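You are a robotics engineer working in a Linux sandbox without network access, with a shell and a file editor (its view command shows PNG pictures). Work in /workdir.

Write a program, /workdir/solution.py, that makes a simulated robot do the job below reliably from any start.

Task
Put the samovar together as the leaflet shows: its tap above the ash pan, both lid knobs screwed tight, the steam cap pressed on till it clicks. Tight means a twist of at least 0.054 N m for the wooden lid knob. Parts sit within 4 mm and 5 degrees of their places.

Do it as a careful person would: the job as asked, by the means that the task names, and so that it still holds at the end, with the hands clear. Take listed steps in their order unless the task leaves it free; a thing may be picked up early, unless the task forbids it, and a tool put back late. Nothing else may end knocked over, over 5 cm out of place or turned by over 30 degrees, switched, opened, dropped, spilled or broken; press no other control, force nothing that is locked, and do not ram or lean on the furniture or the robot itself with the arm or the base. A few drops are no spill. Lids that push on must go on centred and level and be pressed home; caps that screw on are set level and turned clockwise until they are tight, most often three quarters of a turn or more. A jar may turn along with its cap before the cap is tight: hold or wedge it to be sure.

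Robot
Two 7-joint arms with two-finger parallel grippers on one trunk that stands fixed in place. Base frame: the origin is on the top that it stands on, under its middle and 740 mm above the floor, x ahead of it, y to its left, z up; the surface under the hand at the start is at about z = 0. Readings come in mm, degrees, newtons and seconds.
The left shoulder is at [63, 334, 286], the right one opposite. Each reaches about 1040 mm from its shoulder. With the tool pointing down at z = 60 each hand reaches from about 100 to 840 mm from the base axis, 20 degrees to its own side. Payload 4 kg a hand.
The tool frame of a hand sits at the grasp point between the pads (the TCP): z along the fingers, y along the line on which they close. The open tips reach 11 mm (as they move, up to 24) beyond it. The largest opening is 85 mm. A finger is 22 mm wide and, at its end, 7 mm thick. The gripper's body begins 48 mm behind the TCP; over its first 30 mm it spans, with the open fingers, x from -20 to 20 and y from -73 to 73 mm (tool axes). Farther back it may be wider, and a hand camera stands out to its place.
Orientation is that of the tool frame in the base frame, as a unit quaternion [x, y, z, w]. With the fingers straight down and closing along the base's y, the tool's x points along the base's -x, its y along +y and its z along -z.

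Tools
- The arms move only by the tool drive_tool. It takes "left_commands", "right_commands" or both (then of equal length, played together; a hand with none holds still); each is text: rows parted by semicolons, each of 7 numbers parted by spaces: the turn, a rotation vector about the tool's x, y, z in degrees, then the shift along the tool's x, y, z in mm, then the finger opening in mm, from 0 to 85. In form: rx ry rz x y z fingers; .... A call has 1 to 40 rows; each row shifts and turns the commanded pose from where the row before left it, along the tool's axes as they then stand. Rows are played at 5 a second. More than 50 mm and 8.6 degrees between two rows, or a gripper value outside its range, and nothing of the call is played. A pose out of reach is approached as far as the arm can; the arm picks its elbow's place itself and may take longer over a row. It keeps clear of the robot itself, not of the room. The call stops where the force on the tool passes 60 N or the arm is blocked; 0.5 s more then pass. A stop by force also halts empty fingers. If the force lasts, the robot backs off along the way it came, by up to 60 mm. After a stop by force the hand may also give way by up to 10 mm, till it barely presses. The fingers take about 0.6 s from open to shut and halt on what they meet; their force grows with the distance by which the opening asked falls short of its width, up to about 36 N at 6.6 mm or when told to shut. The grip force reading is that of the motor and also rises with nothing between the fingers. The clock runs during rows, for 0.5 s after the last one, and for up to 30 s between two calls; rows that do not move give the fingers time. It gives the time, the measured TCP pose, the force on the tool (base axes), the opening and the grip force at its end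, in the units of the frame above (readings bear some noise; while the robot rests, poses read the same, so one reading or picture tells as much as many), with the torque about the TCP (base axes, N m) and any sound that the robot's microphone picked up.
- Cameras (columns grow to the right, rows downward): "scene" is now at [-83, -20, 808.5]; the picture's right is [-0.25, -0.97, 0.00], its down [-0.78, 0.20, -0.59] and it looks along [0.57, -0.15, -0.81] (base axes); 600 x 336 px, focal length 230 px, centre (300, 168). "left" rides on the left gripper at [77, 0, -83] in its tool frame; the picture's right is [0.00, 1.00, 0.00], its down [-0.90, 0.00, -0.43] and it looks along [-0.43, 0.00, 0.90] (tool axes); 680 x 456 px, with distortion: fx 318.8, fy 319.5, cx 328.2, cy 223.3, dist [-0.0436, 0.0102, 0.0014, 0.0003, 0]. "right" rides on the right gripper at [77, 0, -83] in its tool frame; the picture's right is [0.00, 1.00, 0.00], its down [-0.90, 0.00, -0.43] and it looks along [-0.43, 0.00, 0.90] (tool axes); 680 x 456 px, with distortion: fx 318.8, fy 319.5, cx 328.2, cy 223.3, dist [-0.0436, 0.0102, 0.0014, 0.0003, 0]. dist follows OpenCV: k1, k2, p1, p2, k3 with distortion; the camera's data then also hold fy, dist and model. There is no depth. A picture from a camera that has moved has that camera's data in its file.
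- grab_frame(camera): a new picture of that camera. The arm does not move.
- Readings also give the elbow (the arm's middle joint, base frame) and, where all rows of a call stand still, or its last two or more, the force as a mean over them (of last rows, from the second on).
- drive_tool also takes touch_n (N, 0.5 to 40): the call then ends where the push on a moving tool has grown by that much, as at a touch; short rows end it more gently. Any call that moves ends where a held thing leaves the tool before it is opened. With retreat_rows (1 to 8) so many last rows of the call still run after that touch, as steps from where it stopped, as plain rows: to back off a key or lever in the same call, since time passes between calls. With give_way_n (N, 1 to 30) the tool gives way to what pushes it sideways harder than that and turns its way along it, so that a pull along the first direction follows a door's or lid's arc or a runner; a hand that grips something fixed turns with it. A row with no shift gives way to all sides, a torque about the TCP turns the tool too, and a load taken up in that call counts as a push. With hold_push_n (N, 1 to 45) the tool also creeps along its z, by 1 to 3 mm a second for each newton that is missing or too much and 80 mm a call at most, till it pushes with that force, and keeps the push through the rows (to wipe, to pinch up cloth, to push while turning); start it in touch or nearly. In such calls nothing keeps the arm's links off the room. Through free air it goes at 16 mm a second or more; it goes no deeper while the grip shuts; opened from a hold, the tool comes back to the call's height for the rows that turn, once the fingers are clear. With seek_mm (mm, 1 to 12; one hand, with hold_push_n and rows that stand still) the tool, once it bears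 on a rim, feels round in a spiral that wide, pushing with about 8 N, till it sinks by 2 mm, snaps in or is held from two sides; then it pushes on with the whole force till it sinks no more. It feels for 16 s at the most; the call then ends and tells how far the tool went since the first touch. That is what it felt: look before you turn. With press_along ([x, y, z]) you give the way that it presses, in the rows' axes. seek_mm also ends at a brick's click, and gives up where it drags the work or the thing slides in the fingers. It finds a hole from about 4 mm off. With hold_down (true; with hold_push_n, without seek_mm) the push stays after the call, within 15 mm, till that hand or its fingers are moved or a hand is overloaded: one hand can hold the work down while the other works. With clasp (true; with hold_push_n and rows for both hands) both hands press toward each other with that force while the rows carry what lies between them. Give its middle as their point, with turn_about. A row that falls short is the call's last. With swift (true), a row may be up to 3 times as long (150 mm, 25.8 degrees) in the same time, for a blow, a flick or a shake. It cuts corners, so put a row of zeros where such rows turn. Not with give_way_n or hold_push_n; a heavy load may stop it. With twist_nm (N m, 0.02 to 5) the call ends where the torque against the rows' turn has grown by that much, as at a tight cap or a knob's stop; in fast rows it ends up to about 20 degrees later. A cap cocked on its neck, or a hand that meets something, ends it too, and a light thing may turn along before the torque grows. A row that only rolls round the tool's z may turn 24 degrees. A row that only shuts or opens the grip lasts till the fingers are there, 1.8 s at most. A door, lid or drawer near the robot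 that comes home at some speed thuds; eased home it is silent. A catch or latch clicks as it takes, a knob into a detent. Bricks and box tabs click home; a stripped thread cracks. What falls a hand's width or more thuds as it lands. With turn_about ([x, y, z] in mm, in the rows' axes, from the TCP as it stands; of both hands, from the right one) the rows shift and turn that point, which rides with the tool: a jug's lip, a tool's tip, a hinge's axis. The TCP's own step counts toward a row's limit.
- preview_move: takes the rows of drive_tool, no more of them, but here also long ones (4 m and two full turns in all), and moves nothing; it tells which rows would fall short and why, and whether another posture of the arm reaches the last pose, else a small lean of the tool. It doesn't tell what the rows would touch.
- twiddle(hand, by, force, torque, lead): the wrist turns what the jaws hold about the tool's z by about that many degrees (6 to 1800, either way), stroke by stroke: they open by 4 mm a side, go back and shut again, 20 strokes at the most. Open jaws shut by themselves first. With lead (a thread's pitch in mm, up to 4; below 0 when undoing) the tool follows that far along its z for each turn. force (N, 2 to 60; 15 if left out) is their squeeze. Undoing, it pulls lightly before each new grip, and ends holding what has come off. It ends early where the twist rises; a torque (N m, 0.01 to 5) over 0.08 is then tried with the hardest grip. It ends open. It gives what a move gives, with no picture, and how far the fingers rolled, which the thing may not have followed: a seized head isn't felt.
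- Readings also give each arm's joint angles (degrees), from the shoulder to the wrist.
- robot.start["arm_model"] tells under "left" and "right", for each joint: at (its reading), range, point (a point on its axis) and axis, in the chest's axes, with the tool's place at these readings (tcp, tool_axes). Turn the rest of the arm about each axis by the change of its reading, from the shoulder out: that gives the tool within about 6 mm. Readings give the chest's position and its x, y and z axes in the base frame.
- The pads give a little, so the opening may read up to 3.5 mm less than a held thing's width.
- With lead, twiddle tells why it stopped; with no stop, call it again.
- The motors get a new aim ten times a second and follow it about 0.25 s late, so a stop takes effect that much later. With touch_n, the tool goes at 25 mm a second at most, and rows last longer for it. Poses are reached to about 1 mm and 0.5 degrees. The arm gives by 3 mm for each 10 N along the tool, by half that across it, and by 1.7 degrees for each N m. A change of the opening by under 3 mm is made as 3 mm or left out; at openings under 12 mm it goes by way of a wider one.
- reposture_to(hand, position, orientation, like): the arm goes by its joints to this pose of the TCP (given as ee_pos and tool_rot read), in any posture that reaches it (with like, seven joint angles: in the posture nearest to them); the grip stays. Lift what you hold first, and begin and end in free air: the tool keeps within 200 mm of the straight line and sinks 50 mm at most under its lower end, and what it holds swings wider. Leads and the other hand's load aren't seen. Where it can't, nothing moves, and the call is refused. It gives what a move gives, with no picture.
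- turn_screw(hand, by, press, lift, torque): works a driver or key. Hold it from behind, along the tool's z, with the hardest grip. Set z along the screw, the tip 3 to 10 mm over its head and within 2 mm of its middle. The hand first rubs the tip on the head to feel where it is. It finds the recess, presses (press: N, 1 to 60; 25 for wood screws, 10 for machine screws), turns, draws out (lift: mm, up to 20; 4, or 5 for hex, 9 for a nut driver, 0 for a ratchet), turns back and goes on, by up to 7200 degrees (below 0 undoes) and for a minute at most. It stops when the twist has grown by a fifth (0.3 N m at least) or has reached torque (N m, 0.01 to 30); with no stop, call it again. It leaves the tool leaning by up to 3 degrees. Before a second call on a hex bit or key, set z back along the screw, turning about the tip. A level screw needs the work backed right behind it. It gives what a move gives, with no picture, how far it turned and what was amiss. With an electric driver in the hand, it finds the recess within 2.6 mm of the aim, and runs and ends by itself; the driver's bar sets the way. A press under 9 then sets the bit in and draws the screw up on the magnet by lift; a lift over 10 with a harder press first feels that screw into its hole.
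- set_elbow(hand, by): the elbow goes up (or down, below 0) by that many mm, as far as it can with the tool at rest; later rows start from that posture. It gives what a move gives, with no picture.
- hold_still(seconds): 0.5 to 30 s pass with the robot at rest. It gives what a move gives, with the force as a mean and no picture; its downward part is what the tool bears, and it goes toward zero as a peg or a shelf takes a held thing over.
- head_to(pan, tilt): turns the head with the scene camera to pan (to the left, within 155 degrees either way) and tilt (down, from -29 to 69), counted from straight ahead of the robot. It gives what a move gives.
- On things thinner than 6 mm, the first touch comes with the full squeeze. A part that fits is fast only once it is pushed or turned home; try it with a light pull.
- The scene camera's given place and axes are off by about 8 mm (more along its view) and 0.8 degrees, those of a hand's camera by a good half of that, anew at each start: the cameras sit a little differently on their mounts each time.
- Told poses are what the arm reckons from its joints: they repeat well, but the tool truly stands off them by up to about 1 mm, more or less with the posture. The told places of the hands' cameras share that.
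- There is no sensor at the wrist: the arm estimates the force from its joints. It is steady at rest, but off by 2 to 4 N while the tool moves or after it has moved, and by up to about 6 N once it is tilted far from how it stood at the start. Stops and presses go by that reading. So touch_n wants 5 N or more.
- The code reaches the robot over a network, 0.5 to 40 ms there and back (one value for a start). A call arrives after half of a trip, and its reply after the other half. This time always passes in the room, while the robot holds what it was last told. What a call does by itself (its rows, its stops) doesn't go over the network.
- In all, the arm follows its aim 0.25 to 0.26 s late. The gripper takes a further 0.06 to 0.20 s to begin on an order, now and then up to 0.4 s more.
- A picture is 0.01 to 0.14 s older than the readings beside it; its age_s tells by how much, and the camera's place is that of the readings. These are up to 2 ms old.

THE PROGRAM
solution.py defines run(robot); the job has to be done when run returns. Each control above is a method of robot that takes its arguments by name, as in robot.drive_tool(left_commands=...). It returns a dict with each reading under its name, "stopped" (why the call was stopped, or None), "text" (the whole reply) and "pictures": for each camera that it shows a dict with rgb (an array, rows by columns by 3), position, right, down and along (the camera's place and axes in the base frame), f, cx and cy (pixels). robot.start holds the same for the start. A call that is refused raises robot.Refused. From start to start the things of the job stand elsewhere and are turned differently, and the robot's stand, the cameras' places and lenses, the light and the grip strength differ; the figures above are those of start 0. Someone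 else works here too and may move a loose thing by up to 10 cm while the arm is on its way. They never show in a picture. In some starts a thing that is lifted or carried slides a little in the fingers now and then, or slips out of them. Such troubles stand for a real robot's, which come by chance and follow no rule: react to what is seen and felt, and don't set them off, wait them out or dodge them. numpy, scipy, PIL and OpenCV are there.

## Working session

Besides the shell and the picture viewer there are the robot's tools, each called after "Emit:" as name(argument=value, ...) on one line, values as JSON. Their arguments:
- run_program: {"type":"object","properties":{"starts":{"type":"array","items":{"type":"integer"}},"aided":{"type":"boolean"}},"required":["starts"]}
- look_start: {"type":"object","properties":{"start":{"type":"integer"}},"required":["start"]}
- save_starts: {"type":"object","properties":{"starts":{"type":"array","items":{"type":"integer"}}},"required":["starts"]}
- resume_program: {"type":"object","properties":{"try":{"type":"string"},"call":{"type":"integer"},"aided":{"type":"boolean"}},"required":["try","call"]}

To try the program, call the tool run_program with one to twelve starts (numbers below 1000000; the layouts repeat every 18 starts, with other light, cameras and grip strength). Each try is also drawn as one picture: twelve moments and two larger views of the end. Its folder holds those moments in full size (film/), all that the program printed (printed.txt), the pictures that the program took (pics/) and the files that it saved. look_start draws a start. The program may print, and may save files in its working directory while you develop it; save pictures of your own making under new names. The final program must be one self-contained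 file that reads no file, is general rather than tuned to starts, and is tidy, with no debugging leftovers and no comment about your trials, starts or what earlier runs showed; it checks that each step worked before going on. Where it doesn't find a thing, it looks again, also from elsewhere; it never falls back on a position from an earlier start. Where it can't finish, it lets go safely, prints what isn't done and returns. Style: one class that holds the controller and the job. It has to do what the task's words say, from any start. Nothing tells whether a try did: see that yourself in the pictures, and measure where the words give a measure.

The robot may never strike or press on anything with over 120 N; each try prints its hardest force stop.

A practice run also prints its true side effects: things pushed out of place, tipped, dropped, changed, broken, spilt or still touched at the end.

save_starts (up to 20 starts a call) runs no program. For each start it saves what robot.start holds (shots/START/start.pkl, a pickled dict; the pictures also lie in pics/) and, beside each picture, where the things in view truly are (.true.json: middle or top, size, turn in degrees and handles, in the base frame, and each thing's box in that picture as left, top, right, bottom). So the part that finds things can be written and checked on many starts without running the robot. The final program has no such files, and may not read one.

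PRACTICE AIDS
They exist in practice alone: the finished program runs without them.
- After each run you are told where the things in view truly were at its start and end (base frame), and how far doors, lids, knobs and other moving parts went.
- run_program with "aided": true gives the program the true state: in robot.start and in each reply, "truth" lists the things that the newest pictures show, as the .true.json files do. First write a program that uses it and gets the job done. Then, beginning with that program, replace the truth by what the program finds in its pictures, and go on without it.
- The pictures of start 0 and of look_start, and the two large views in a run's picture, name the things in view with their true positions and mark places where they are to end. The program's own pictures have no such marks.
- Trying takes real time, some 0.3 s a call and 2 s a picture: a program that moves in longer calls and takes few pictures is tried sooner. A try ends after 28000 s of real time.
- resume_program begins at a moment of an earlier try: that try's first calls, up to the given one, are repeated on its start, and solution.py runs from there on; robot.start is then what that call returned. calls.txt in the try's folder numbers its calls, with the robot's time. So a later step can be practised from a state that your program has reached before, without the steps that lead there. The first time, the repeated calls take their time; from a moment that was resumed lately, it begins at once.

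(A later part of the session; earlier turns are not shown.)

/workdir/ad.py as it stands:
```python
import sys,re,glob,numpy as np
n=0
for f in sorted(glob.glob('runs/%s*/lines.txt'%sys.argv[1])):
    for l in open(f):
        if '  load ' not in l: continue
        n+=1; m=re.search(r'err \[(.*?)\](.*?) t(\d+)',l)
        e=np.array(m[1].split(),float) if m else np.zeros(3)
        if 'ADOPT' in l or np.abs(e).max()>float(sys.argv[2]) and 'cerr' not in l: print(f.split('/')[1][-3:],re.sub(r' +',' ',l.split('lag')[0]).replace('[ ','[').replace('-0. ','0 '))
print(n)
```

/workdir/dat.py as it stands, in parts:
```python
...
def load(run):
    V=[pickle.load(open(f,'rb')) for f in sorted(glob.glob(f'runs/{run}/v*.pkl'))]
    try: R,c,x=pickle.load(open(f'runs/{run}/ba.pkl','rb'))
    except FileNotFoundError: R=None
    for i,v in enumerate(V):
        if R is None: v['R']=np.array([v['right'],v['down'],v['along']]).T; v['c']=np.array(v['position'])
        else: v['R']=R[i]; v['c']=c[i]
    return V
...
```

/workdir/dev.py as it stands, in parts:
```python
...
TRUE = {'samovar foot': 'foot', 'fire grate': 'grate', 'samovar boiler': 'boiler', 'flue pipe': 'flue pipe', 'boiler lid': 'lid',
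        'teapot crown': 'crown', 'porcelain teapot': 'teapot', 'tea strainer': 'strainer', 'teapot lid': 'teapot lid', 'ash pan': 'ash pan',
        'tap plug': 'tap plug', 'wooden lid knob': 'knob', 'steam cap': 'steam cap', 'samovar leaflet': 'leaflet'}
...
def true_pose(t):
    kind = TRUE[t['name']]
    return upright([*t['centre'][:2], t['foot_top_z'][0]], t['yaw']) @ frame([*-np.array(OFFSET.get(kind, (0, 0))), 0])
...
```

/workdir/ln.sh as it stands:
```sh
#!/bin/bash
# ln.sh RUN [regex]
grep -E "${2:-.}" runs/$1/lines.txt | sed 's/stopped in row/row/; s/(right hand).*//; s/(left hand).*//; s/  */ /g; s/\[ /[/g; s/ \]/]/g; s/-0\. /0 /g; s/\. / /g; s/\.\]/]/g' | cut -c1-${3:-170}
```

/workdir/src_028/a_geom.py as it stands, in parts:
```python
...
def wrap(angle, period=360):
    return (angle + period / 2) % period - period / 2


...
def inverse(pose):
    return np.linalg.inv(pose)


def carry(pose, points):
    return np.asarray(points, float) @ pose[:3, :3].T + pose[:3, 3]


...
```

```bash
cd /workdir && cat lg.py; python lg.py 028_start211 63 90 | cut -c1-230; python - <<'EOF'
from off import *
for s in pickle.load(open('runs/028_start211/shots.pkl','rb')):
    if 62<=s['n']<=133:
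        T={TRUE.get(t['name']):t for t in s['truth']}
        if 'foot' in T and 'ash pan' in T:
            F,P=true_pose(T['foot']),true_pose(T['ash pan']); c=carry(inverse(F),T['ash pan']['centre'])
            print(s['n'],T['foot']['centre'],T['foot']['yaw'],T['foot']['tilt'],'pan centre in foot',c.round(1),'yaw',wrap(T['ash pan']['yaw']-T['foot']['yaw']),'t',T['ash pan']['tilt'])
EOF
```

```text
"""lg.py RUN FROM TO : compact call log"""
import re,sys,numpy as np
np.set_printoptions(precision=1,suppress=True,linewidth=200)
txt=open(f'runs/{sys.argv[1]}/log.txt').read(); hand='right'
for m in re.finditer(r'^(\d+) (\w+) (\{.*?) -> (.*?)(?=^\d+ \w+ \{|\Z)',txt,re.S|re.M):
    n=int(m[1]); h=re.search(r"'(left|right)",m[3]); hand=h[1] if h else hand
    if not int(sys.argv[2])<=n<=int(sys.argv[3]) or m[2]=='grab_frame': continue
    g=lambda k:(re.search(hand+'_'+k+r': (.*)',m[4]) or [0,''])[1]
    rest=' '.join(l for l in m[4].split('\n') if l and not re.match(r'(left_|right_|time_s|chest|head)',l))
    a=re.search(r"position': (\[.*?\])",m[3]); a=np.array(eval(a[1])) if a else m[3][20:66] if m[2]=='drive_tool' else ''
    print(n,m[2][:5],a,(re.search(r'time_s: (\S+)',m[4]) or [0,''])[1],g('ee_pos'),'F',g('ft_force'),'T',g('wrist_torque'),'w',g('width'),rest[:200])
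63 drive -0.010 -0.000 -0.059 1.659 -0.067 9.075 0.000; 122.4 [609.9, -166.7, 71.4] F [-0.7, -0.3, 0.7] T [0.15, -0.08, -0.07] w 16.0 right joints allow a turn about the tool's z of: [200.0, -210.0]
64 drive -0.000 0.000 -0.000 0.872 0.022 4.923 0.000;-0 124.0 [609.8, -166.2, 51.6] F [0.5, 0.2, 0.2] T [-0.04, 0.02, -0.06] w 16.0 right joints allow a turn about the tool's z of: [200.0, -210.0]
66 drive -0.000 0.000 -0.000 -2.553 0.299 -0.060 0.000; 124.9 [607.7, -166.9, 53.0] F [1.1, 0.3, -1.6] T [-0.01, 0.13, -0.1] w 16.0 right joints allow a turn about the tool's z of: [200.0, -210.0]
67 drive 0.000 -0.000 -0.000 -1.956 -0.021 0.347 0.000; 132.3 [543.7, -179.3, 53.6] F [2.4, 1.4, -1.7] T [0.02, 0.35, 0.0] w 16.0 right joints allow a turn about the tool's z of: [210.0, -220.0] stopped in row 34 (right hand): the
69 drive 0.000 -0.000 -0.000 3.886 0.041 -0.689 0.000;0 136.5 [610.1, -165.9, 54.2] F [-1.4, 0.2, 1.0] T [0.11, -0.28, 0.09] w 16.0 right joints allow a turn about the tool's z of: [200.0, -210.0]
71 drive 0.000 -0.000 -0.000 -2.444 0.863 0.101 0.000;0 137.6 [608.1, -167.6, 54.6] F [-0.1, 0.2, 1.2] T [0.19, 0.0, 0.02] w 16.0 right joints allow a turn about the tool's z of: [200.0, -210.0]
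72 drive -0.000 -0.000 0.000 -1.956 -0.021 0.347 0.000; 142.6 [567.5, -175.6, 55.3] F [0.6, -0.1, 0.8] T [0.21, 0.05, -0.09] w 16.0 right joints allow a turn about the tool's z of: [200.0, -220.0] stopped in row 22 (right hand): t
74 drive 0.000 -0.000 -0.000 3.851 0.041 -0.682 0.000;0 145.6 [610.4, -167.0, 55.3] F [-2.6, 0.7, -0.5] T [0.07, -0.33, 0.0] w 16.0 right joints allow a turn about the tool's z of: [200.0, -210.0]
76 drive -0.239 -2.626 -0.398 -1.830 -0.350 -0.107 0.00 146.6 [608.7, -167.1, 56.4] F [-1.6, 0.2, -1.4] T [0.21, -0.11, 0.0] w 16.0 right joints allow a turn about the tool's z of: [190.0, -200.0]
77 drive -0.004 0.000 -0.005 -1.890 -0.019 0.508 0.000; 148.0 [606.0, -167.4, 56.5] F [-1.3, 0.6, -1.2] T [0.07, -0.1, -0.09] w 16.0 right joints allow a turn about the tool's z of: [200.0, -200.0] stopped in row 4 (right hand): t
79 drive 0.000 0.000 0.000 2.173 0.031 -0.489 0.000;0.0 149.2 [611.0, -166.8, 55.8] F [-2.1, 1.0, -0.9] T [-0.02, -0.32, -0.01] w 16.0 right joints allow a turn about the tool's z of: [190.0, -200.0]
81 drive -0.082 0.001 -0.100 -0.879 0.885 2.014 0.000;- 150.4 [608.7, -168.9, 53.3] F [-0.5, 1.4, -1.1] T [-0.09, -0.02, 0.02] w 16.0 right joints allow a turn about the tool's z of: [200.0, -200.0]
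82 drive 0.000 -0.000 -0.000 -1.938 -0.036 0.436 0.000; 151.8 [605.6, -169.6, 52.9] F [0.3, 2.2, -1.9] T [-0.09, 0.11, 0.01] w 16.0 right joints allow a turn about the tool's z of: [200.0, -200.0] stopped in row 4 (right hand): th
84 drive 0.000 -0.000 -0.000 2.531 0.047 -0.569 0.000;0 153.0 [610.9, -168.7, 52.7] F [-0.5, 2.5, -2.1] T [-0.28, 0.03, 0.07] w 16.0 right joints allow a turn about the tool's z of: [190.0, -200.0]
86 drive 0.000 -0.000 -0.000 -2.411 -2.367 0.499 0.000; 154.0 [607.5, -167.0, 52.3] F [1.4, 2.3, -2.0] T [-0.23, 0.2, 0.07] w 16.0 right joints allow a turn about the tool's z of: [200.0, -200.0]
87 drive -0.000 0.000 -0.000 -1.938 -0.036 0.436 0.000; 162.1 [541.0, -181.2, 51.3] F [1.8, 3.1, -3.8] T [-0.23, 0.2, -0.04] w 15.5 right joints allow a turn about the tool's z of: [210.0, -220.0] stopped in row 38 (right hand): t
89 drive 0.000 0.000 -0.000 3.831 0.071 -0.861 0.000;0. 166.6 [609.3, -168.9, 52.8] F [-2.3, 0.7, -5.2] T [-0.05, 0.09, 0.14] w 15.5 right joints allow a turn about the tool's z of: [200.0, -200.0]
62 [474.0, -192.0, 42.0] 101.0 0 pan centre in foot [ -0.9 -93.6 118. ] yaw 0.0 t 0
65 [474.0, -192.0, 42.0] 101.0 0 pan centre in foot [  0.1 -93.7  34. ] yaw 0.0 t 0
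68 [474.0, -192.0, 42.0] 101.0 0 pan centre in foot [ -0.2 -27.5  35. ] yaw 0.0 t 2
70 [475.0, -192.0, 42.0] 101.0 0 pan centre in foot [  0.1 -93.7  35. ] yaw 0.0 t 2
73 [475.0, -192.0, 42.0] 100.0 0 pan centre in foot [  0.4 -49.8  35. ] yaw 0.0 t 3
75 [475.0, -192.0, 42.0] 100.0 0 pan centre in foot [  0.8 -93.6  35. ] yaw 0.0 t 3
78 [474.0, -192.0, 42.0] 100.0 0 pan centre in foot [  0.5 -89.4  38. ] yaw 0.0 t 1
80 [474.0, -192.0, 42.0] 100.0 0 pan centre in foot [  0.6 -94.5  38. ] yaw 0.0 t 1
83 [474.0, -192.0, 42.0] 100.0 0 pan centre in foot [ -1.5 -89.1  34. ] yaw 1.0 t 1
85 [474.0, -192.0, 42.0] 100.0 0 pan centre in foot [ -1.4 -94.2  34. ] yaw 1.0 t 1
88 [477.0, -192.0, 44.0] 100.0 2 pan centre in foot [ -0.3 -19.2  37. ] yaw 0.0 t 3
90 [519.0, -186.0, 42.0] 99.0 0 pan centre in foot [  1.8 -45.9  35. ] yaw 2.0 t 3
93 [508.0, -189.0, 42.0] 99.0 0 pan centre in foot [ -0.3 -21.2  34. ] yaw 0.0 t 2
95 [512.0, -189.0, 42.0] 98.0 0 pan centre in foot [  1.4 -54.7  35. ] yaw 2.0 t 2
98 [510.0, -187.0, 42.0] 101.0 0 pan centre in foot [  0.1 -25.5  34. ] yaw 1.0 t 1
100 [510.0, -187.0, 42.0] 101.0 0 pan centre in foot [  0.3 -56.1  34. ] yaw 1.0 t 1
103 [510.0, -185.0, 42.0] 102.0 0 pan centre in foot [  0.8 -29.8  35. ] yaw 1.0 t 2
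105 [510.0, -185.0, 42.0] 102.0 0 pan centre in foot [  0.1 -57.3  35. ] yaw 1.0 t 2
108 [508.0, -185.0, 42.0] 103.0 0 pan centre in foot [ -0.6 -20.4  34. ] yaw 0.0 t 2
110 [508.0, -185.0, 42.0] 103.0 0 pan centre in foot [ -1.4 -59.2  34. ] yaw -1.0 t 2
113 [506.0, -186.0, 42.0] 102.0 0 pan centre in foot [ -1.2 -20.2  35. ] yaw 0.0 t 1
115 [506.0, -186.0, 42.0] 102.0 0 pan centre in foot [ -1.7 -61.   34. ] yaw -1.0 t 1
118 [504.0, -187.0, 42.0] 102.0 0 pan centre in foot [  0.7 -20.6  34. ] yaw 0.0 t 2
120 [505.0, -186.0, 42.0] 102.0 0 pan centre in foot [ -1.7 -61.   34. ] yaw -1.0 t 2
123 [505.0, -187.0, 42.0] 101.0 0 pan centre in foot [ -0.7 -19.2  34. ] yaw 0.0 t 1
125 [505.0, -187.0, 42.0] 101.0 0 pan centre in foot [ -0.8 -62.   34. ] yaw 0.0 t 1
128 [503.0, -187.0, 42.0] 101.0 0 pan centre in foot [  0.1 -20.4  35. ] yaw 0.0 t 0
133 [571.0, -272.0, 47.0] 49.0 5 pan centre in foot [  1.5 -70.3  49. ] yaw 4.0 t 11
```

```bash
cd /workdir && python - <<'EOF'
from off import *
for run in sorted(glob.glob('runs/028*')):
    out=[]
    for s in pickle.load(open(run+'/shots.pkl','rb')):
        T={TRUE.get(t['name']):t for t in s['truth']}
        if s['held']=='ash pan' and 'foot' in T and 'ash pan' in T:
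            c=carry(inverse(true_pose(T['foot'])),T['ash pan']['centre'])
            if c[2]<45 and abs(c[0])<6: out.append('(%.1f %.0f %.0f t%d)'%(*c,T['ash pan']['tilt']))
    print(run[-3:],*out[:4])
EOF
./ln.sh 028_start206 "knob" 150 | head -22
```

```text
200 (-0.4 -94 33 t0) (0.6 -19 34 t2)
201 (0.5 -93 34 t0) (-0.5 -21 34 t2)
202 (0.3 -94 34 t1) (1.2 -20 34 t2)
203 (-0.1 -93 34 t1) (0.4 -20 34 t1)
204 (-0.4 -94 33 t0) (-0.1 -20 34 t2)
205 (-0.7 -94 34 t1) (-1.0 -29 35 t2) (-0.7 -94 35 t2) (-1.1 -53 36 t3)
206 (-1.7 -94 34 t1) (-1.0 -19 34 t2)
207 (-0.2 -93 34 t1) (-0.1 -18 33 t0)
208 (-1.0 -93 33 t0) (0.0 -19 34 t1)
209
210 (0.2 -93 33 t0) (1.3 -19 33 t0)
211 (0.1 -94 34 t0) (-0.2 -27 35 t2) (0.1 -94 35 t2) (0.4 -50 35 t3)
236 PLAN left knob t350 right gc 0.0 turn 150 spin 0 cost 11.0
240 reach_for left knob 0.70/40 [-0.9 0.4 -0] y0.3 t0.0 err [-0.9 -0.5 -0] t0
248 load left knob 0.84/0.68/25 w19.7 [0 0.1 0.7] [-0.1 -0.6 -0] err [-1.2 -0.1 -0.3] t1 lag [0.6 -0.1 0.1]
250 load left knob 0.34/0.68/30 w19.7 [0 0.1 -0] [-0.1 0.8 -0] err [-0.6 0.2 -0.2] t1 lag [0.7 -0.1 0]
250 SETBACK left knob it has turned in the fingers
254 load left knob 0.78/0.68/25 w19.7 [0 0.1 0.5] [0 -0.6 0] err [-0.9 -1.1 -0] t1 lag [0 0 -0]
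260 down left knob tilt 0 err [-0.8 -1.1 -0] t0
260 PLAN left knob t380 right gc 0.0 turn 330 spin 0 cost 11.1
263 reach_for left knob 0.71/38 [-0.2 0.3 -0.1] y0.1 t0.1 err [-1 -0.8 -0.1] t0
271 load left knob 0.84/0.63/26 w20.9 [-0.2 0 0.2] [0.2 -2.9 0] ADOPT err [-0.9 0.2 0.1] t0 lag [-0.3 0.3 -0.5]
273 load left knob 0.63/0.63/26 w20.9 [0.1 0 -0.3] [0 1.2 0] err [-0.7 -0.3 0.5] t3 lag [0.1 0.2 0.3]
276 load left knob 0.65/0.63/23 w20.9 [0 0 -0.3] [-0.1 0.3 -0] err [-0.8 -0.3 0.4] t3 lag [-0.4 0.1 0.4]
279 load left knob 0.64/0.63/24 w20.9 [0.1 0 0.5] [0 0.5 -0] err [-1.1 -0.4 -0.1] t0 stop lag [0.4 0.3 0]
279 in left knob pecks 1 [-0.9 -0.2 -1.1] F [0.6, 0.7, 1.6]
334 confirm left knob 0.74/29 [-0.6 -0.2 -0.4] y0.2 t0.3 err [-0.8 0.5 -0.6] t0
334 PLAN right knob t630 right gc 0.0 turn 150 spin 0 cost 11.2
338 reach_for right knob 0.73/40 [-1.3 -0.1 -0] y0.5 t0.0 err [-1.2 -1 -0] t0
348 load right knob 0.89/0.71/26 w19.7 [-0.1 0 0.3] [0.2 -1.6 0] err [-1.1 -0.1 0.2] t1 lag [-0.1 0.5 -0.4]
350 load right knob 0.83/0.71/26 w19.7 [-0.1 0 0.4] [0.1 -1.4 -0] err [-1 -0.5 -0.2] t1 lag [0.3 0.2 -0]
353 load right knob 0.80/0.71/26 w19.7 [-0.1 0 0.3] [0.2 -1.4 0] err [-0.6 -0.4 -0.2] t1 lag [0.4 0.3 -0]
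356 load right knob 0.72/0.71/23 w19.2 [0 0 0.6] [0.2 -0.4 0] err [-1.1 -0.6 -0.6] t1 stop lag [0.3 -0.2 -0]
358 load right knob 0.84/0.71/23 w19.2 [-0.1 -0.1 0.3] [0.2 -2 -0] err [-0.9 -0.6 0.3] t1 lag [0.2 -0.1 -0.6]
```

```bash
cd /workdir && ./ln.sh 028_start208 "teapot|SETB|search" 150 | grep -v "teapot lid" | sed -n 3,34p; echo; grep -h "TURN\|turned [TF]" runs/028*/lines.txt | awk '{$1="";print}' | tr '\n' ';'; echo; grep -h " in .* pecks" runs/028*/lines.txt | grep -v "pecks 1 " | cut -c1-80; python ad.py 028 1 2>/dev/null | cut -c1-170 | head -20
```

```text
211 SETBACK flue pipe it slipped out of the fingers
221 search 4 t340 missing [] [('flue pipe', [468.0, -440.0, 8.0])]
285 SETBACK steam cap it is not where it was
300 search 4 t464 missing [] [('steam cap', [579.0, 117.0, 8.0])]
542 PLAN teapot t1116 right gc 0.0 turn 0 spin 0 cost 9.8
547 reach_for teapot 0.78/303 [-0.7 -0.6 0.1] y0.1 t0.0 err [-0.2 -0.3 0.1] 0.1 t0
557 load teapot 0.20/0.67/329 w8.2 [6 0 0] [-0.2 -1.6 0] cerr [-1.6 -64.1 65.5] t109/0 lag [-0.2 0.1 -0.2]
559 load teapot 0.19/0.67/279 w8.6 [-1.1 0 13.1] [0 -16.5 -0.1] cerr [7.6 -71.1 62.6] t114/0 lag [0 -1.3 -2.3]
559 SETBACK teapot it has turned in the fingers
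564 load teapot 0.05/0.67/360 w10.9 [0 0 0.2] [0.1 0 -0] cerr [78.4 41.6 37.9] t69/2 lag [0 0 0]
569 down teapot tilt 0 cerr [73.3 34.6 -8.4] t69/0
569 PLAN teapot t1154 right gc 2.5 turn 0 spin 0 cost 11.8
572 reach_for teapot 0.08/356 [-10.8 12 0] y19.2 t0.4 cerr [62.5 46.9 -8.4] t69/0
572 SETBACK teapot it is not where it was
584 search 4 t1177 missing [] [('teapot', [424.0, 162.0, 38.0])]
591 examine teapot was 68 now 68 0.71/460 tilt 69 floor 8.6 cerr [-0.3 -0.7 0.6] t69/69
591 PLAN teapot t1194 right gc 17.20804225288062 turn 0 spin 330 cost 30.3
596 reach_for teapot 0.60/94 [1.3 -0.3 -0] y-5.1 t69.3 cerr [0.9 -1.1 0.6] t69/69
607 load teapot 0.63/0.62/22 w8.2 [0 0 0.4] [0.4 -1 0.1] err [0.6 -3.6 2.8] -1.8 t1 lag [-0.2 -0.2 0.2]
613 down teapot tilt 0 err [0.4 -3.9 0] -1.0 t0
613 PLAN teapot t1240 right gc 0.0 turn 0 spin 0 cost 10.2
617 reach_for teapot 0.75/312 [-0.6 4 0.1] y1.5 t0.0 err [-0.2 0.1 0.1] 0.5 t0
626 load teapot 0.60/0.63/346 w8.2 [0.2 0 -0] [0.2 0.1 -0.2] err [-0.6 0.6 1.7] 0.4 t0 lag [0 -0.1 -0.2]
628 load teapot 0.59/0.63/347 w8.2 [0.1 0 -0.1] [0 -0.1 -0] err [0.1 0.3 1.7] 0.4 t0 lag [-0.3 -0.2 -0.2]
630 load teapot 0.59/0.63/350 w8.2 [0.1 0 -0.1] [0.1 -0.1 -0.2] err [0.2 0.7 1.6] 0.4 t0 lag [-0.4 0.1 -0.1]
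633 load teapot 0.58/0.63/349 w8.2 [0.1 0 -0.1] [0 0 -0] err [0.5 0.2 0.9] 0.4 t0 stop lag [-0.1 -0.4 -0.2]
633 in teapot pecks 1 [-0.3 0.5 1.4] F [-1.9, 0.0, -0.9]
637 confirm teapot 0.78/304 [-2.1 -0.4 1.2] y-0.4 t1.0 err [-0.3 -0.6 0.7] -0.0 t0
648 REVIEW t1290 boiler -1.5/-2 tap plug -4.4/-5 lid -1.9/-2 teapot -0.9/-1
656 inspect teapot 0.69/933 [0.6 -0.2 0.9] y0.5 t0.8 err [0.1 -0.5 0.9] 0.0 t0
656 inspect teapot 0.65/953 [0.4 -3.7 -1.6] y0.5 t1.0 err [0.4 1 1.5] -0.0 t0
656 inspect teapot 0.61/940 [1.6 -1.5 0.2] y0.7 t1.8 err [-0.9 0.7 0.8] 0.2 t0

 TURN lid -3.6; turned True; TURN tap plug -4.0; turned True; TURN lid -2.8; turned True; TURN tap plug 4.7; turned True; TURN lid -2.1; turned True; TURN tap plug -4.3; turned True; TURN lid -4.1; turned True; TURN lid 4.1; turned True; TURN lid -6.1; turned True; TURN tap plug 5.0; turned True; TURN boiler -3.3; turned True; TURN boiler -4.6; turned True; TURN lid -2.1; turned True; TURN lid -5.9; turned True; TURN grate -3.7; turned True; TURN boiler 4.2; turned True; TURN tap plug -4.2; turned True; TURN lid -2.0; turned False; TURN lid -3.4; turned True;
89  in ash pan pecks 5 [ 0.4 -2.9  1.6] F [0.5, -1.5, -0.2]
386  in right knob pecks 7 [-0.6  0.3 -1.1] F [-1.3, 0.0, 2.0]
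183  in tap plug pecks 2 [ 2.2 -0.2 10.3] F [-2.1, 1.2, 1.7]
200 68 load ash pan 0.50/0.66/49 w15.9 [0.1 0.1 0.4] [-0.1 -0.1 -0.3] err [-0.1 -0.3 2.4] -0.3 t2 stop 
200 112 load boiler 0.50/0.55/462 w3.9 [0.2 0.1 -0.1] [0.1 -0.1 0 ] err [0.4 -0.8 1.5] -1.1 t0 
200 145 load tap plug 0.64/0.60/85 w27.6 [0. -0.1 -0.1] [-0.4 -0.9 0. ] err [1.2 -0.2 0.5] 0.1 t0 
200 147 load tap plug 0.58/0.60/84 w27.6 [0.1 -0.1 -0.2] [0. -0.3 0.1] err [1.4 0.4 0. ] 0.1 t0 
200 227 load steam cap 0.00/0.62/0 w15.3 [0 0. 0.] [0. 0. -0.] err [1.3 0.2 0.4] t0 stop 
200 254 load left knob 0.59/0.69/28 w20.1 [0.2 0 0 ] [0.2 5.5 0. ] ADOPT err [0 -1.4 0.1] t0 
200 257 load left knob 0.61/0.69/28 w20.1 [-0.1 0. 0. ] [0.1 -2.1 0. ] err [0.1 -0.4 1.7] t5 
200 475 load teapot 0.53/0.63/350 w8.1 [0.1 0.1 0.1] [-0.2 0 0.2] err [0. 0. 1.7] 0.1 t1 
200 477 load teapot 0.55/0.63/348 w8.1 [0.1 0. 0 ] [0.1 -0.1 0.2] err [0.4 0.4 1.9] 0.1 t1 
200 479 load teapot 0.54/0.63/348 w8.1 [0.1 0. 0. ] [0.1 -0.1 0.2] err [0.5 -0.1 2.1] 0.1 t1 
201 61 load ash pan 0.75/0.72/65 w15.9 [-0.1 0.1 0.1] [-0.2 -0.1 0. ] err [-1.3 0.1 0.6] 0.5 t0 
201 63 load ash pan 0.70/0.72/62 w15.9 [0.1 0. 0.1] [-0.3 -0.1 0.1] err [-1.3 -0.5 0.5] 0.5 t0 
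201 69 load ash pan 0.51/0.72/51 w15.9 [-0.2 0.1 0.3] [0 -0.1 -0.2] err [-1.5 -0.4 2.7] -0.5 t2 stop 
201 85 load grate 0.65/0.67/241 w13.9 [0.1 0. 0.3] [-0.1 -0.1 -0.1] err [-1.7 -0.1 -0.3] t0 
201 87 load grate 0.70/0.67/242 w13.9 [0.2 0.1 0.2] [0 0.3 0 ] err [-2. -1.2 0.2] t0 
201 89 load grate 0.74/0.67/241 w13.9 [0.3 0.1 0.2] [0 0.4 -0.1] err [-1.1 -0.8 0.2] t0 
201 92 load grate 0.54/0.67/177 w13.9 [0.3 0.1 0.2] [-0.1 0.5 0 ] err [-1.6 -0.6 -0.2] t0 stop 
201 108 load boiler 0.58/0.60/397 w4.1 [0.1 0 0.1] [0.1 0 0.3] err [-1.6 -0.1 0.6] 1.2 t0 
201 110 load boiler 0.44/0.60/437 w3.5 [-0.1 0 4.6] [0.1 -1. 0.1] ADOPT err [-2.1 0.3 1.9] 3.2 t1 
201 112 load boiler 0.44/0.60/426 w3.5 [0.1 0.1 -0.1] [0 0.2 0.1] err [-1.1 -0.3 0.8] 3.1 t1 
```

```bash
cd /workdir && for s in 200 201 202 203 204 205 206 207 208 210; do echo "== $s: $(grep -E "REVIEW|TURN|turned False" runs/028_start$s/lines.txt | sed 's/^[0-9]* //; s/REVIEW t[0-9]*/R/; s/boiler/b/; s/tap plug/p/; s/teapot/t/; s/ lid/ l/' | tr '\n' '|')"; done; grep -n "\.seen" src/f_job.py | grep held
```

```text
== 200: R b 3.2/2|R b 1.6/0 p -2.8/-4 l -3.6/-4|TURN l -3.6|R b 0.7/0 p -4.0/-4 l -0.0/-1|TURN p -4.0|R b 0.6/0 p 1.4/0 l -0.4/-1|R b 0.7/0 p 1.0/0 l -0.5/-1 t -0.4/-1|
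== 201: R b -1.8/-2|R b -0.6/0 p 1.8/2 l -2.8/-3|TURN l -2.8|R b -0.2/0 p 3.4/4 l -0.4/-1|R b -0.7/0 p 4.7/5 l -0.5/-1 t -0.8/-1|TURN p 4.7|R b -0.2/0 p 0.7/0 l -0.5/-1 t -0.4/-1|
== 202: R b 1.1/1|R b -1.4/-2 p -3.4/-4 l -2.1/-2|TURN l -2.1|R b -1.4/-2 p -4.3/-4 l -0.0/-1|TURN p -4.3|R b -1.6/-2 p 1.3/0 l -0.1/-1|R b -2.2/-2 p 0.7/0 l -1.3/-1 t -0.7/-1|
== 203: R b 0.7/1|R b -0.1/0 p -3.4/-5|R b 0.6/0 p -3.1/-5|R b 0.4/0 p -3.1/-4 l -4.1/-4|TURN l -4.1|R b 0.3/0 p -1.0/-1 l 4.1/3|TURN l 4.1|R b 1.1/1 p 2.2/6 l -6.1/-7|TURN l -6.1|R b 1.1/1 p 5.0/6 l -0.5/-1|TURN p 5.0|R b 1.0/1 p 1.0/1 l -0.8/-1 t -0.6/-2|
== 204: R b 1.2/1|R b 0.4/0 p -1.9/-1 l 0.6/1|R b -0.4/0 p -2.2/-1 l -0.2/1 t -0.7/0|
== 205: R b 1.1/0|R b -3.3/-3 p -4.6/-4 l -1.3/-2|TURN b -3.3|R b -0.1/-1 p -2.3/-2 l 0.9/0|R b -0.5/-1 p -1.5/-2 l 0.1/0 t -0.9/-1|
== 206: R b 1.0/0|R b -4.6/-6 p -5.3/-6 l -6.7/-6|TURN b -4.6|TURN l -2.1|R b -1.1/-2 p -1.0/-1 l -0.2/0|R b -1.6/-2 p -0.9/-1 l -0.7/0 t -0.5/0|
== 207: R b 1.8/1|R b -0.5/-1 p -3.4/-4 l -5.9/-5|TURN l -5.9|R b 0.2/-1 p -3.1/-3 l -0.8/-1|R b -0.4/-1 p -3.3/-3 l -0.9/-1 t -0.4/0|
== 208: R |TURN grate -3.7|R |R b 1.3/1|R b 4.5/3 p 2.5/1|R b 4.2/3 p 2.1/0 l 2.8/2|TURN b 4.2|R b -0.7/-1 p -3.3/-4 l -1.1/-1|R b -1.5/-2 p -4.4/-5 l -1.9/-2 t -0.9/-1|R b -1.5/-2 p -4.2/-5 l -2.0/-2 t -0.3/-1|TURN p -4.2|TURN l -2.0| turned False|R b -1.7/-3 p -0.2/-1 l -1.7/-2 t -0.4/-1|
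== 210: R b 1.7/1|R b -2.1/-3 p -1.8/-2 l -3.4/-3|TURN l -3.4|R b -1.8/-2 p -1.4/-1 l -0.3/0|R b -2.2/-2 p -0.8/-1 l -0.6/0 t -0.4/0|
607:        held.part.pose, held.seen = view.tool @ held.pose, found.score > 0.5 * held.score
647:        if tilt_of(held.part.pose) > 15 or not held.seen:
```

```bash
cd /workdir && awk '/TURN lid/{f=1} f' runs/028_start203/lines.txt | grep -E "TURN|lid|REVIEW" | head -16 | cut -c1-150; python - <<'EOF'
from off import *
last=None
for s in pickle.load(open('runs/028_start203/shots.pkl','rb')):
    T={TRUE.get(t['name']):t for t in s['truth']}
    if s['n']>200 and 'tap plug' in T and 'foot' in T:
        r=(T['tap plug']['yaw']-T['foot']['yaw'],T['tap plug']['centre'],T['tap plug']['tilt'])
        if r[0]!=last: print(s['n'],r,end='; ')
        last=r[0]
EOF
```

```text
484 TURN lid -4.1
484 PLAN lid t1039 left gc 0.0 turn 0 spin 0 cost 12.4
487 reach_for lid 0.58/318 [-0.1 -0.3 -0. ] y0.7 t0.0 err [-0.8  0.   0.3] -0.2 t0
503 review lid 0.54/569 [-2.1  0.2  0.1] y3.5 t0.2 err [-0.  -0.8  0.4] 0.2 t0
503 REVIEW t1064 boiler 0.3/0 tap plug -1.0/-1 lid 4.1/3
503 TURN lid 4.1
503 PLAN lid t1064 left gc 0.0 turn 0 spin 0 cost 11.9
506 reach_for lid 0.64/304 [-0.1  0.  -0. ] y0.2 t0.0 err [-0.2 -0.8  0.3] 0.4 t0
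522 review lid 0.53/563 [-0.4 -0.9  0.3] y-7.1 t0.5 err [-0.2 -0.8  0.3] 0.2 t0
522 REVIEW t1088 boiler 1.1/1 tap plug 2.2/6 lid -6.1/-7
522 TURN lid -6.1
522 PLAN lid t1088 left gc 0.0 turn 0 spin 0 cost 12.6
526 reach_for lid 0.59/305 [ 0.2  1.  -0.1] y0.1 t0.0 err [-0.   0.2  0.2] 0.3 t0
541 review lid 0.54/569 [-0.6  0.1  0.2] y-0.2 t0.3 err [-0.1 -0.7  0.6] -0.2 t0
541 REVIEW t1113 boiler 1.1/1 tap plug 5.0/6 lid -0.5/-1
541 TURN tap plug 5.0
201 (-5.0, [457.0, 31.0, 128.0], 0); 379 (-4.0, [457.0, 31.0, 128.0], 0); 491 (-1.0, [457.0, 30.0, 128.0], 0); 510 (6.0, [457.0, 32.0, 128.0], 0); 556 (1.0, [457.0, 32.0, 128.0], 0); 
```

```bash
cd /workdir && python lg.py 028_start203 486 516 | sed 's/[a-z]* joints allow.*\]//' | cut -c1-190; python - <<'EOF'
from off import *
for s in pickle.load(open('runs/028_start203/shots.pkl','rb')):
    T={TRUE.get(t['name']):t for t in s['truth']}
    if 480<s['n']<545: print(s['n'],*['%s %s %s t%d|'%(k,T[k]['centre'],T[k]['yaw'],T[k]['tilt']) for k in ('foot','boiler','lid') if k in T])
EOF
```

```text
486 drive .000 0.000 0.000 0.000 0.000 0.000 63.600'} 1042.8 [378.1, 83.4, 279.8] F [-0.5, 0.6, 0.6] T [0.18, -0.14, 0.06] w 63.7 
488 drive 0.000 -0.000 -0.238 -0.051 0.091 5.007 63.600; 1044.2 [378.4, 83.1, 264.7] F [0.1, 1.1, 0.0] T [-0.09, -0.06, 0.04] w 63.7 
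489 drive 0.000 0.000 0.000 0.000 -0.000 5.000 63.600;-0 1046.5 [378.0, 83.1, 224.6] F [-0.1, 1.0, -0.4] T [-0.11, 0.0, -0.05] w 63.7 
490 drive .000 0.000 0.000 0.000 0.000 0.000 0.000'} 1048.1 [377.9, 83.3, 224.7] F [0.9, 0.6, 0.1] T [-0.12, -0.01, -0.12] w 50.0 
492 drive 0.000 -0.000 -1.118 0.000 -0.000 0.000 0.000;- 1049.6 [378.2, 83.6, 224.7] F [1.1, 1.5, -0.9] T [-0.1, 0.14, -0.02] w 50.0 
493 drive .000 0.000 0.000 0.000 0.000 0.000 57.600'} 1050.5 [378.1, 83.6, 224.7] F [0.6, 1.1, -1.3] T [-0.19, 0.12, -0.01] w 58.0 
494 drive 0.000 0.000 -0.000 0.000 0.000 -7.500 57.600;- 1052.0 [377.8, 83.3, 255.0] F [-0.3, 0.6, -1.7] T [-0.08, -0.04, -0.27] w 58.0 
495 drive 0.000 0.000 -0.000 -0.000 0.000 -12.300 57.600 1053.3 [377.8, 83.3, 291.6] F [-1.4, 1.3, -1.3] T [-0.1, -0.11, -0.22] w 58.0 
496 drive .000 0.000 7.937 0.000 0.000 0.000 57.600;0.00 1055.8 [378.0, 83.2, 291.1] F [-1.5, 0.6, -0.2] T [0.01, -0.1, -0.05] w 58.0 
497 repos [377.9  20.  292.8] 1057.7 [377.8, 19.8, 293.5] F [-0.4, 1.0, 0.0] T [-0.13, -0.12, -0.16] w 58.0 
498 drive .000 0.000 0.000 0.000 0.000 0.000 57.600'} 1058.4 [378.0, 20.0, 293.1] F [-0.5, 1.2, -0.1] T [-0.14, -0.12, -0.16] w 58.0 
500 drive .000 0.000 -8.184 0.000 0.000 0.000 57.600;0.0 1060.4 [378.1, 20.0, 293.0] F [-1.7, 1.1, -0.5] T [-0.12, -0.2, -0.19] w 58.0 
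501 repos [437.6 105.7 292.8] 1062.8 [437.6, 105.5, 292.5] F [-1.5, 0.5, -1.6] T [-0.02, -0.24, -0.04] w 58.0 
502 drive .000 0.000 0.000 0.000 0.000 0.000 57.600'} 1063.5 [437.6, 105.4, 292.5] F [-1.5, 0.5, -1.7] T [-0.02, -0.24, -0.04] w 58.0 
504 repos [377.   83.2 279.6] 1066.0 [376.6, 83.5, 279.6] F [-0.6, 0.1, -0.8] T [0.11, -0.12, -0.05] w 58.0 
505 drive .000 0.000 0.000 0.000 0.000 0.000 63.600'} 1066.9 [376.5, 83.5, 279.6] F [-0.3, 0.1, -0.7] T [0.11, -0.08, -0.1] w 64.1 
507 drive 0.000 0.000 -0.062 -0.040 -0.018 5.002 63.600; 1068.2 [376.9, 83.0, 264.4] F [0.2, 0.9, -0.1] T [-0.1, 0.04, 0.12] w 64.1 
508 drive 0.000 0.000 -0.000 -0.000 -0.000 5.000 63.600; 1070.5 [377.4, 83.0, 224.8] F [0.1, 0.4, -0.7] T [-0.13, -0.09, 0.07] w 64.1 
509 drive .000 0.000 0.000 0.000 0.000 0.000 0.000'} 1072.2 [377.3, 83.3, 224.9] F [-0.3, 2.0, -0.2] T [-0.15, 0.07, 0.1] w 49.7 
511 drive .000 -0.000 1.066 -0.000 0.000 0.000 0.000;0.0 1073.8 [377.3, 83.5, 224.6] F [0.7, 0.4, -1.2] T [0.06, -0.04, 0.02] w 49.7 
512 drive .000 0.000 0.000 0.000 0.000 0.000 57.600'} 1075.2 [377.3, 83.4, 224.6] F [-0.6, 0.1, -1.2] T [-0.01, -0.12, -0.13] w 58.0 
513 drive .000 0.000 -0.000 0.000 -0.000 -7.500 57.600;0 1076.7 [376.9, 83.5, 255.2] F [-0.4, 0.8, -1.7] T [0.01, 0.03, -0.27] w 58.0 
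514 drive .000 0.000 -0.000 0.000 0.000 -12.295 57.600;0 1078.0 [376.5, 83.6, 291.3] F [0.2, 1.5, -1.1] T [-0.18, 0.01, -0.25] w 58.0 
515 drive .000 0.000 8.150 0.000 0.000 0.000 57.600;0.00 1080.5 [376.7, 83.0, 291.5] F [-0.7, 0.0, -0.2] T [0.0, -0.06, -0.12] w 58.0 
516 repos [378.3  20.7 292.8] 1082.4 [377.9, 20.7, 292.9] F [-0.5, 0.2, -1.0] T [0.02, -0.01, -0.07] w 58.0 
484 foot [377.0, 84.0, 42.0] 56.0 t0| boiler [401.0, 69.0, 135.0] 56.0 t0| lid [379.0, 83.0, 201.0] 52.0 t0|
487 foot [377.0, 84.0, 42.0] 56.0 t0| boiler [401.0, 69.0, 135.0] 56.0 t0| lid [379.0, 83.0, 201.0] 52.0 t0|
491 foot [377.0, 84.0, 42.0] 56.0 t0| boiler [401.0, 68.0, 135.0] 56.0 t0| lid [377.0, 83.0, 201.0] 56.0 t0|
499 foot [377.0, 84.0, 42.0] 56.0 t0| boiler [401.0, 68.0, 135.0] 56.0 t0| lid [377.0, 84.0, 201.0] 59.0 t0|
503 foot [377.0, 84.0, 42.0] 56.0 t0| boiler [401.0, 68.0, 135.0] 56.0 t0| lid [377.0, 84.0, 201.0] 59.0 t0|
506 foot [377.0, 84.0, 42.0] 56.0 t0| boiler [401.0, 68.0, 135.0] 56.0 t0| lid [377.0, 84.0, 201.0] 59.0 t0|
510 foot [377.0, 84.0, 42.0] 56.0 t0| boiler [401.0, 69.0, 135.0] 57.0 t0| lid [378.0, 84.0, 201.0] 54.0 t0|
518 foot [377.0, 84.0, 42.0] 56.0 t0| boiler [401.0, 69.0, 135.0] 57.0 t0| lid [378.0, 84.0, 201.0] 49.0 t0|
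522 foot [377.0, 84.0, 42.0] 56.0 t0| boiler [401.0, 69.0, 135.0] 57.0 t0| lid [378.0, 84.0, 201.0] 49.0 t0|
526 foot [377.0, 84.0, 42.0] 56.0 t0| boiler [401.0, 69.0, 135.0] 57.0 t0| lid [378.0, 84.0, 201.0] 49.0 t0|
530 foot [377.0, 84.0, 42.0] 56.0 t0| boiler [401.0, 69.0, 135.0] 57.0 t0| lid [378.0, 84.0, 201.0] 49.0 t0|
537 foot [377.0, 84.0, 42.0] 56.0 t0| boiler [401.0, 69.0, 135.0] 57.0 t0| lid [378.0, 84.0, 201.0] 55.0 t0|
541 foot [377.0, 84.0, 42.0] 56.0 t0| boiler [401.0, 69.0, 135.0] 57.0 t0| lid [378.0, 84.0, 201.0] 55.0 t0|
```

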